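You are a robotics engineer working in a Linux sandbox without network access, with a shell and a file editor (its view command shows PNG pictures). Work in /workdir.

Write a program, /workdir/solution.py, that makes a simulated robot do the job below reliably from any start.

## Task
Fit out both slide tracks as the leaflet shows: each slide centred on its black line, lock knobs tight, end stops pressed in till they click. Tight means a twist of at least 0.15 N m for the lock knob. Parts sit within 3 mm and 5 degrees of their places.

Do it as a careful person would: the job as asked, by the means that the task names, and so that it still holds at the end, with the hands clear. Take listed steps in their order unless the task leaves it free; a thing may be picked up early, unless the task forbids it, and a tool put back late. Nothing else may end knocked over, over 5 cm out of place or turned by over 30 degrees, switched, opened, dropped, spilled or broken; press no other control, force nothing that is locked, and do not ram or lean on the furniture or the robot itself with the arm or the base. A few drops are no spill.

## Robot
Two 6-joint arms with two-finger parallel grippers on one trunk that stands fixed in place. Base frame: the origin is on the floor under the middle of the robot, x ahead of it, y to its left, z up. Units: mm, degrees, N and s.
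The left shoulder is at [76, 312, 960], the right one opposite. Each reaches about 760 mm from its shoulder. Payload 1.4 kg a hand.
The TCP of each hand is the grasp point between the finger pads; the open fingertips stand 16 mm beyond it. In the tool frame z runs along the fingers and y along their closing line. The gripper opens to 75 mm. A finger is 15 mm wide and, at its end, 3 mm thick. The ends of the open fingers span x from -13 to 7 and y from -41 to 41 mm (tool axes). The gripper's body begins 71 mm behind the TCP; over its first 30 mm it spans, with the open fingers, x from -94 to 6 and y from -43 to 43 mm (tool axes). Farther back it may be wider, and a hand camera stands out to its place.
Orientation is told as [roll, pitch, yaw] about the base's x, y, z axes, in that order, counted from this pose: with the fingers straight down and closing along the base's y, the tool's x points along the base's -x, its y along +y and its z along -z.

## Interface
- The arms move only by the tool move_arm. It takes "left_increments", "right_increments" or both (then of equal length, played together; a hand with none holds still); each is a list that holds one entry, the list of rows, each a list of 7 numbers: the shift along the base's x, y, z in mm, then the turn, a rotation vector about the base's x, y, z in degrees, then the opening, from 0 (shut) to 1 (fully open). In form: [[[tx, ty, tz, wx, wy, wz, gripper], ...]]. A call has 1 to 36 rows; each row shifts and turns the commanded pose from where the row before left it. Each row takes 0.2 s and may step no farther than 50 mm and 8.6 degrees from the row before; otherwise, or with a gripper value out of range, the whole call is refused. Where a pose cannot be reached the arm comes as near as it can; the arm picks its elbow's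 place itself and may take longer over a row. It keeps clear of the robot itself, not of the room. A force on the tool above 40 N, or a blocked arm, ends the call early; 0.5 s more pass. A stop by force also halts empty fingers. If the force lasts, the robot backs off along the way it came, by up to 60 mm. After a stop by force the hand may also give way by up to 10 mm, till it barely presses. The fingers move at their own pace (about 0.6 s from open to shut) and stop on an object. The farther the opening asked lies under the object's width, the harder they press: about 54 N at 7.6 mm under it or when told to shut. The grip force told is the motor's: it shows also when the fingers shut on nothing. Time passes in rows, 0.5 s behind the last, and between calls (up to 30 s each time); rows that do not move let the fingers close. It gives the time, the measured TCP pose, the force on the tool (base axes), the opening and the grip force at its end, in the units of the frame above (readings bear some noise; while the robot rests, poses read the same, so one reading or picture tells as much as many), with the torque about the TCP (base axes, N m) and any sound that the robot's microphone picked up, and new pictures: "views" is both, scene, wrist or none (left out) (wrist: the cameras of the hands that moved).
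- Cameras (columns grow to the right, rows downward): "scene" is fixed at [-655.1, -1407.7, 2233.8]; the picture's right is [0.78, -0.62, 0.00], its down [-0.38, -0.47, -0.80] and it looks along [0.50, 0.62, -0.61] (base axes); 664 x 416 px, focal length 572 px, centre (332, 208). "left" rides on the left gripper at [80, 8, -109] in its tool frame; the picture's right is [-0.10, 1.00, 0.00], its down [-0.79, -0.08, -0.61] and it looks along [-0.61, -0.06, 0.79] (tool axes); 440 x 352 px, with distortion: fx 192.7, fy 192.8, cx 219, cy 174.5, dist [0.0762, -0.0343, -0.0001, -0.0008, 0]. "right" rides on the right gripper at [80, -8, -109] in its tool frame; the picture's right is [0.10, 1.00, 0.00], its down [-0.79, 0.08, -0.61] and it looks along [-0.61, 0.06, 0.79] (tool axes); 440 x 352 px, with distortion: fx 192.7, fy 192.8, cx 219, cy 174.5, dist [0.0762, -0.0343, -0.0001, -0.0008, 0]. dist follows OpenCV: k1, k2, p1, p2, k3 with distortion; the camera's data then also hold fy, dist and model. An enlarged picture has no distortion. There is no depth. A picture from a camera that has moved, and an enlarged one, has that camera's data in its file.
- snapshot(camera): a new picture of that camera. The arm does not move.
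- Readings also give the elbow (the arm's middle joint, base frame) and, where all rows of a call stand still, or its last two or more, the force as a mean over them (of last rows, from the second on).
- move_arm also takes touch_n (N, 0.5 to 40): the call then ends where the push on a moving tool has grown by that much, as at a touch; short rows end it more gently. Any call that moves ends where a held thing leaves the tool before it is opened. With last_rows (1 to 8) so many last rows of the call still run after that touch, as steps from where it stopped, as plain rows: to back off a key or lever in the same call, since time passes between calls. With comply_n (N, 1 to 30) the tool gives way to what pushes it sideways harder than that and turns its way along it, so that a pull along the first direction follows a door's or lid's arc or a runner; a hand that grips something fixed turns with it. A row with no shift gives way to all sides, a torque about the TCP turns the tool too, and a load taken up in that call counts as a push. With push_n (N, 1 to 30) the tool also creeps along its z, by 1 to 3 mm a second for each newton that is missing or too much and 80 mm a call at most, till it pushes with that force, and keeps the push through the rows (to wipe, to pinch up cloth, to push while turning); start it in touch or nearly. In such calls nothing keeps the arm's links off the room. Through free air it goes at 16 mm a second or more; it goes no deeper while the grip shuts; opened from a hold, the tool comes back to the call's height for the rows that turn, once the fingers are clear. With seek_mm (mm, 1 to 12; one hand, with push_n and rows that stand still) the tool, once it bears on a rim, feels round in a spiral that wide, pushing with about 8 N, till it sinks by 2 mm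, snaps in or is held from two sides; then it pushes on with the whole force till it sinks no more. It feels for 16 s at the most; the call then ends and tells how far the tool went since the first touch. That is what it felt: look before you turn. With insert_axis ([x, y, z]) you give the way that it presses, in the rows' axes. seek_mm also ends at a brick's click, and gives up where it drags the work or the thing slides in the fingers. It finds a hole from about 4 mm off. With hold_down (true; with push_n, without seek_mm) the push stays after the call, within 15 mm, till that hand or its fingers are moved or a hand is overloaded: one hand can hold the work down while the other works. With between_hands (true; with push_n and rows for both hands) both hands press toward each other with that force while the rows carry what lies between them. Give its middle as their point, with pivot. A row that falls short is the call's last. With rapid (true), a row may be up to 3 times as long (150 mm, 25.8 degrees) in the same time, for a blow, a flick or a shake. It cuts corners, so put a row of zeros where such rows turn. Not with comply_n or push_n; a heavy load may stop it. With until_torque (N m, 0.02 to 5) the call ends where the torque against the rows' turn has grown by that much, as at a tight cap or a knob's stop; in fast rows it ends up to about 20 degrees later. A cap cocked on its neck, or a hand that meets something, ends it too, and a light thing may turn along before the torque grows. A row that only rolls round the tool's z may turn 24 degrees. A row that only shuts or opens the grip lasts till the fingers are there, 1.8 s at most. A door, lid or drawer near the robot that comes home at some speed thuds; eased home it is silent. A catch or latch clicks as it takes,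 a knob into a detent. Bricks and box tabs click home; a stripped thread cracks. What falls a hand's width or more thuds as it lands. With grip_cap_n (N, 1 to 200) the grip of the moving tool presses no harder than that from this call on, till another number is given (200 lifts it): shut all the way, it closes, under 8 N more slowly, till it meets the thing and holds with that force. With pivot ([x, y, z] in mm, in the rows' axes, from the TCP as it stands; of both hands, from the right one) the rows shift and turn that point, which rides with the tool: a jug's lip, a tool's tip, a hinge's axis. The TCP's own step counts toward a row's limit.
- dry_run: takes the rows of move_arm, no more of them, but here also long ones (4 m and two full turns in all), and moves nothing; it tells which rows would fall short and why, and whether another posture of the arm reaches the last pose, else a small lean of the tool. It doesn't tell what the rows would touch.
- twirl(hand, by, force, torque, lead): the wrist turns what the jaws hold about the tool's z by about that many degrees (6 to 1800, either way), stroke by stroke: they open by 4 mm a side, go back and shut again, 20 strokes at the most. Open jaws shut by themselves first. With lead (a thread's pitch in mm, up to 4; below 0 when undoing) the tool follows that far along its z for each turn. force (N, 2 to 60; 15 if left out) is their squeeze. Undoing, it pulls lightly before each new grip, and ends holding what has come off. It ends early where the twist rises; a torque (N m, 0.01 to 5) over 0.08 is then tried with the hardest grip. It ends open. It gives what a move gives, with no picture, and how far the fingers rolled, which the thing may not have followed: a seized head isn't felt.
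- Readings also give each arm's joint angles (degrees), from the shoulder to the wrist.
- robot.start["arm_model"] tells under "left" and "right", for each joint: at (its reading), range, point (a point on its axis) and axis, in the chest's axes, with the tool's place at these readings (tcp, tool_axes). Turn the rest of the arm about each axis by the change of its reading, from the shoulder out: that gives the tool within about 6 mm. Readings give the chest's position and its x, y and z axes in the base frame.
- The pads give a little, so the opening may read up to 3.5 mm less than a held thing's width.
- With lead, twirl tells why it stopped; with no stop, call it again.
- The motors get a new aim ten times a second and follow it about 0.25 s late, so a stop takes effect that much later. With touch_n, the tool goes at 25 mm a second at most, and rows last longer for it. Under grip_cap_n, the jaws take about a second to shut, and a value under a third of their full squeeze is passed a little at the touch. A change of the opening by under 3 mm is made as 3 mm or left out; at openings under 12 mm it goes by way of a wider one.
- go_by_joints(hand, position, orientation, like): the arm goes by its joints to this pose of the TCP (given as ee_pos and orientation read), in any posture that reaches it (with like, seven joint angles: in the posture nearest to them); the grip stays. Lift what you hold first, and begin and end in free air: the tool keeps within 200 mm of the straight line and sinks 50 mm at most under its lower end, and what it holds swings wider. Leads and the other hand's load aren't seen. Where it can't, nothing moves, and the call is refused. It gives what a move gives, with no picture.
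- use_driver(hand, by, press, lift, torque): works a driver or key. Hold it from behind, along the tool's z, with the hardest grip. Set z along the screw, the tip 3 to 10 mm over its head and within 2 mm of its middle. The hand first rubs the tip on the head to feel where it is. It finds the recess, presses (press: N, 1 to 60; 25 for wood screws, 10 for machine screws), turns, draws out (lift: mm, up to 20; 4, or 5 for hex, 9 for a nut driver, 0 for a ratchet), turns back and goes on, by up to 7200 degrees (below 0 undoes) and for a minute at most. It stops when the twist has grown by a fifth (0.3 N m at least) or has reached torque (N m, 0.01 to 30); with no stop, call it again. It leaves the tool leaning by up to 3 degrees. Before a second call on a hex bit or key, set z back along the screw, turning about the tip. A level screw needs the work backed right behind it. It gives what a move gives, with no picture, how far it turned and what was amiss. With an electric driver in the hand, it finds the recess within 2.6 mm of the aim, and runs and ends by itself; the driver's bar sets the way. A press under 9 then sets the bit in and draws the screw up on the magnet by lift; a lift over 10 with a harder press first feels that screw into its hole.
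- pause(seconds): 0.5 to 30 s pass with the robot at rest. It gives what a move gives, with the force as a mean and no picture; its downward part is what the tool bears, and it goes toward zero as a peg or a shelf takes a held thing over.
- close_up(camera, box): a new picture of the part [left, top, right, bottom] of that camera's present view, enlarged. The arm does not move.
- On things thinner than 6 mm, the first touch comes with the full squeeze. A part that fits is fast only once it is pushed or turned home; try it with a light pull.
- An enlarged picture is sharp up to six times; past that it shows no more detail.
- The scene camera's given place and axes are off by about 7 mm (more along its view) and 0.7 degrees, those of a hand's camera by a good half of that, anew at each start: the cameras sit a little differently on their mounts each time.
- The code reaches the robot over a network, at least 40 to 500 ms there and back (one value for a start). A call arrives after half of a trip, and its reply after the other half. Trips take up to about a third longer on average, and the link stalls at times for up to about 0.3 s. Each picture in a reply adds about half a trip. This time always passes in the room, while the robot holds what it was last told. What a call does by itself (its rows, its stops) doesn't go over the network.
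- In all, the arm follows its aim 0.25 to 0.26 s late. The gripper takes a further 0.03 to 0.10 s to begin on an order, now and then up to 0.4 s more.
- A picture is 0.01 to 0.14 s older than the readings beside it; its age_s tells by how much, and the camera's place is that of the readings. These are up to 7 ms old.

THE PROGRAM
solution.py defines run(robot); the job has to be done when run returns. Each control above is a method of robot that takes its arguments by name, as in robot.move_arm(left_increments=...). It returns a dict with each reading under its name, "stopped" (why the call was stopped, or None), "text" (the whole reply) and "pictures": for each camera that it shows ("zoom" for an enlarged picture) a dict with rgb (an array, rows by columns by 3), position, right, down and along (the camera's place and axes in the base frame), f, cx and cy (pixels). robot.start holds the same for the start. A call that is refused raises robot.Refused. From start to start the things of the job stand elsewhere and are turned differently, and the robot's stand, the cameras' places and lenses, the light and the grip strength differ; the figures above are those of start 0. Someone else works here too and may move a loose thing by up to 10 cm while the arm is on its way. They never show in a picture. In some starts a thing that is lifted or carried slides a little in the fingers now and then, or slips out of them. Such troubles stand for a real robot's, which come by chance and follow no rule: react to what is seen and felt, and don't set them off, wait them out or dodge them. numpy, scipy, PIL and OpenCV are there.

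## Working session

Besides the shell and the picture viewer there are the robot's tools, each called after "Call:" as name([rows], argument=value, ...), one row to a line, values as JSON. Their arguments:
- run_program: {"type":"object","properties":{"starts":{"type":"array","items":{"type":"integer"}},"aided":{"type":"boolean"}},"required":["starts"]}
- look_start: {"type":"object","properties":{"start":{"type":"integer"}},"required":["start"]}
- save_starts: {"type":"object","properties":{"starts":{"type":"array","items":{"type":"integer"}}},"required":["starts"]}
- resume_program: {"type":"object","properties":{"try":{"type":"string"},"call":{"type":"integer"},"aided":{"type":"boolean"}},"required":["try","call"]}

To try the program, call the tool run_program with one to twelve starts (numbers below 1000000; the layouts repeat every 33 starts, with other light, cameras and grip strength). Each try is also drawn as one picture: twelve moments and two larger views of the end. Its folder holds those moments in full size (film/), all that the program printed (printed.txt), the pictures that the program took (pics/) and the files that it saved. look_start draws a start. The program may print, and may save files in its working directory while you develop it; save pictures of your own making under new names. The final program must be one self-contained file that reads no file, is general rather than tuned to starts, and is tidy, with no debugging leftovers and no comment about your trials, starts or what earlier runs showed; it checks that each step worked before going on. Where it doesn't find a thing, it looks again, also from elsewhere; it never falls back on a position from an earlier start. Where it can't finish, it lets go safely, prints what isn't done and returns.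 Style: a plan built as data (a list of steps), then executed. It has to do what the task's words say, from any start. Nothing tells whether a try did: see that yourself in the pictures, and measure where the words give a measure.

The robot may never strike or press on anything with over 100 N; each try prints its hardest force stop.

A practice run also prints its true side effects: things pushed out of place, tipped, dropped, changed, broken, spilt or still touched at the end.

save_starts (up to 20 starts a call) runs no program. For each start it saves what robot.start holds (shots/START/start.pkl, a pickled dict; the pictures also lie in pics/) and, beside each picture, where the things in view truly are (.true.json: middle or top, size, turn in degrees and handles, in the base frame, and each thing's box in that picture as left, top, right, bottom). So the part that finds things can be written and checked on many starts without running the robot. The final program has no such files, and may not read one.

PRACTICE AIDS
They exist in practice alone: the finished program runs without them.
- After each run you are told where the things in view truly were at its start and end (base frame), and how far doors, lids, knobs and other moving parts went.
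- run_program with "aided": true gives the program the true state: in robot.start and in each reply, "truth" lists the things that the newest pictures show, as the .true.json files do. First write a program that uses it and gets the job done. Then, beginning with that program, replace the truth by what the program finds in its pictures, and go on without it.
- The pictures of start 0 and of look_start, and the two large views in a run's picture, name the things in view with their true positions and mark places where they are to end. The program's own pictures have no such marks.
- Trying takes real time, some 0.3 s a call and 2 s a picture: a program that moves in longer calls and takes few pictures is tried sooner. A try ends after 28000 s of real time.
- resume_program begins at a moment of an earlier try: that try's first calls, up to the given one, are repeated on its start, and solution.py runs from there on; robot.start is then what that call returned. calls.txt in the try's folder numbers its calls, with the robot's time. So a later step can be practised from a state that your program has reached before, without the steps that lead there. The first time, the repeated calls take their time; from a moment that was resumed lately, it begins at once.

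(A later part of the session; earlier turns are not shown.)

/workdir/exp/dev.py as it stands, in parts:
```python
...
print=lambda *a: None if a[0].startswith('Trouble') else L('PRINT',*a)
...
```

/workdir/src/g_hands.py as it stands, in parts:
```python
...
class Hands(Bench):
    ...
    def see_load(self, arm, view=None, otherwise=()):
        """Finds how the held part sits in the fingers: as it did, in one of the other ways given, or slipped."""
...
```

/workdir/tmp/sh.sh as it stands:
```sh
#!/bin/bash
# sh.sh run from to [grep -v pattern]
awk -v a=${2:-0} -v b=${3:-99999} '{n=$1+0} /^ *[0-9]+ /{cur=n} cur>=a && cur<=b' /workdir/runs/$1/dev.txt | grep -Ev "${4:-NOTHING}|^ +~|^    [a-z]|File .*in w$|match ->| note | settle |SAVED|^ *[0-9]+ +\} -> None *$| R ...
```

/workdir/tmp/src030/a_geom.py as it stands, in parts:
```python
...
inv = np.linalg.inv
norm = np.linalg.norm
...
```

```bash
cd /workdir && W=150 bash tmp/sh.sh 034_start10 740 1200 "drive|identify.*None|grip|\} ->|see_load" | tail -48
```

```text
 893 loc left True <hinge car [-48.3 -3.1 -0.4][0 0 -89]> last 0.79/375 TRUTH d[-0.3 -0.1 -0.3] yaw -89.0 tilt 0
 893 loc left True <lock knob [-48.2 -22.8 55.3][0 0 0]> last 0.89/93 TRUTH d[-0.2 -0.8 1.3] yaw -171.0 tilt 0
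 893 push <hinge car [-48.3 -3.1 -0.4][0 0 -89]> -48.00 0 (<lock knob [-48 -21.7 55.3][0 0 0]>) { 
 893 plan_push <hinge car [-48.3 -3.1 -0.4][0 0 -89]> -48.00 0 (<lock knob [-48 -21.7 55.3][0 0 0]>) -> (left,[0 -1.2 31.1][-123.4 123.4 8.1],70.00,0.
 897 loc left True <hinge car [-47.8 -2.9 -0.7][0 0 -89.1]> last 0.85/358 TRUTH d[0.2 0.1 -0.6] yaw -89.0 tilt 0
 904 loc left True <hinge car [-48 -3 -0.4][0 0 -88.8]> last 0.81/357 TRUTH d[0 0 -0.3] yaw -89.0 tilt 0
 907 loc left True <hinge car [-48 -1.9 -0.5][0 0 -89.5]> last 0.81/329 TRUTH d[0 0.1 -0.4] yaw -89.0 tilt 0
 910 loc left True <hinge car [-48.5 0 -0.3][0 0 -89.9]> last 0.81/356 TRUTH d[-0.5 0 -0.2] yaw -90.0 tilt 0
 914 loc left True <hinge car [-48.3 0.2 -0.9][0 0 -90.1]> last 0.85/359 TRUTH d[-0.3 0.2 -0.7] yaw -90.0 tilt 0
 914 twist <lock knob [-48.5 -18.6 55.3][0 0 0]> <hinge car [-48.3 0.2 -0.9][0 0 -90.1]> 4 { 
 914 plan_twist <lock knob [-48.5 -18.6 55.3][0 0 0]> -> (left,arr(11, 4, 4)) lean 5
 919 loc left True <hinge car [-48.4 0.2 -0.7][0 0 -90.2]> last 0.76/353 TRUTH d[-0.4 0.2 -0.5] yaw -90.0 tilt 0
 919 loc left True <lock knob [-49.1 -18.8 55.1][0 0 0]> last 0.86/90 TRUTH d[-0.1 0.2 1.1] yaw -173.0 tilt 0
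 924 >> {'stopped': 'stopped in row 29 (left hand): the torque grew by the amount asked; the commanded pose is now the measured one'}
 925 tighten left { 
 931 loc left True <hinge car [-48.3 0.1 0.4][0 0 -90.8]> last 0.79/374 TRUTH d[-0.3 0.1 0.5] yaw -91.0 tilt 0
 931 loc left True <lock knob [-49.1 -17.9 55.3][0 0 0]> last 0.84/93 TRUTH d[-1.1 1.1 1.3] yaw 56.0 tilt 0
 931 twist <lock knob [-48 -18.5 55.3][0 0 0]> <hinge car [-48.3 0.1 0.4][0 0 -90.8]> -1 { 
 931 plan_twist <lock knob [-48 -18.5 55.3][0 0 0]> -> (left,arr(11, 4, 4)) lean 5
 934 loc left True <hinge car [-48.1 -0.1 -0.4][0 0 -91]> last 0.76/385 TRUTH d[-0.1 -0.1 -0.3] yaw -91.0 tilt 0
 934 loc left True <lock knob [-49.1 -19.2 54.7][0 0 0]> last 0.90/90 TRUTH d[-1.1 -0.2 0.7] yaw 56.0 tilt 0
 945 loc left True <hinge car [-48.3 0.4 -0.3][0 0 -89.1]> last 0.79/375 TRUTH d[-0.3 0.4 -0.2] yaw -89.0 tilt 0
 945 loc left True <lock knob [-48.2 -19.3 55.1][0 0 0]> last 0.83/95 TRUTH d[-0.2 -0.3 1.1] yaw -172.0 tilt 0
 945 push <hinge car [-48.3 0.4 -0.3][0 0 -89.1]> -48 -22 (<lock knob [-48 -18.2 55.1][0 0 0]>) { 
 945 plan_push <hinge car [-48.3 0.4 -0.3][0 0 -89.1]> -48 -22 (<lock knob [-48 -18.2 55.1][0 0 0]>) -> (left,[18.6 -1.2 67.6][-123.4 123.4 8.1],32.50
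 949 loc left True <hinge car [-48.1 0.4 -0.5][0 0 -88.9]> last 0.77/365 TRUTH d[-0.1 0.4 -0.3] yaw -89.0 tilt 0
 954 loc left True <hinge car [-48 -14.1 -0.6][0 0 -89.1]> last 0.67/352 TRUTH d[0 -0.1 -0.4] yaw -89.0 tilt 0
 957 loc left True <hinge car [-47.4 -22.4 -0.8][0 0 -88.6]> last 0.33/300 TRUTH d[0.6 0.6 -0.7] yaw -89.0 tilt 0
 961 loc left True <hinge car [-47.5 -22.7 -1.2][0 0 -88.5]> last 0.78/353 TRUTH d[0.5 0.3 -1.1] yaw -89.0 tilt 0
 961 STEP screw a lock knob tight in the starboard hinge car 
 961 push <hinge car [-47.5 -22.7 -1.2][0 0 -88.5]> -48.00 0 (<lock knob [-47 -41 55.1][0 0 0]>) { 
 961 plan_push <hinge car [-47.5 -22.7 -1.2][0 0 -88.5]> -48.00 0 (<lock knob [-47 -41 55.1][0 0 0]>) -> (left,[18.6 -1.2 67.6][-123.4 123.4 8.1],32.5
 964 loc left True <hinge car [-47.8 -22.8 -0.9][0 0 -88.7]> last 0.79/352 TRUTH d[0.2 0.2 -0.7] yaw -89.0 tilt 0
 969 loc left True <hinge car [-47.9 -5.6 -0.7][0 0 -89.1]> last 0.71/382 TRUTH d[0.1 0.4 -0.5] yaw -89.0 tilt 0
 972 loc left True <hinge car [-48.4 2.4 -0.7][0 0 -90.1]> last 0.20/337 TRUTH d[0.6 0.4 -0.6] yaw -90.0 tilt 0
 975 loc left True <hinge car [-48.4 2.4 -0.8][0 0 -90.3]> last 0.69/398 TRUTH d[0.6 0.4 -0.6] yaw -90.0 tilt 0
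 978 loc left True <hinge car [-48.5 2.4 -0.7][0 0 -90.3]> last 0.70/398 TRUTH d[0.5 0.4 -0.5] yaw -90.0 tilt 0
 981 loc left True <hinge car [-48.5 1.8 -0.6][0 0 -89.9]> last 0.67/398 TRUTH d[-0.5 -0.2 -0.4] yaw -90.0 tilt 0
 984 loc left True <hinge car [-48.5 0.2 -0.7][0 0 -90.2]> last 0.32/441 TRUTH d[0.5 0.2 -0.5] yaw -90.0 tilt 0
 988 loc left True <hinge car [-48.5 0 -0.8][0 0 -89.6]> last 0.79/351 TRUTH d[0.5 0 -0.6] yaw -90.0 tilt 0
 988 twist <lock knob [-48.6 -18.4 55.1][0 0 0]> <hinge car [-48.5 0 -0.8][0 0 -89.6]> 4 { 
 988 plan_twist <lock knob [-48.6 -18.4 55.1][0 0 0]> -> (left,arr(11, 4, 4)) lean 5
 992 loc left True <hinge car [-48.4 0.2 -0.7][0 0 -89.9]> last 0.73/355 TRUTH d[0.6 0.2 -0.5] yaw -90.0 tilt 0
 992 loc left True <lock knob [-49.1 -18.9 55.1][0 0 0]> last 0.84/90 TRUTH d[-0.1 0.1 1.1] yaw -173.0 tilt 0
 996 >> {'stopped': 'stopped in row 33 (left hand): the torque grew by the amount asked; the commanded pose is now the measured one'}
 997 tighten left { 
1003 loc left True <hinge car [-48.2 -0.9 0.2][0 0 -91]> last 0.83/367 TRUTH d[-0.2 0.1 0.4] yaw -91.0 tilt 0
1003 loc left True <lock knob [-48.6 -20.1 53.9][0 0 0]> last 0.86/77 TRUTH d[-0.6 -0.1 -0.1] yaw 52.0 tilt 0
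```

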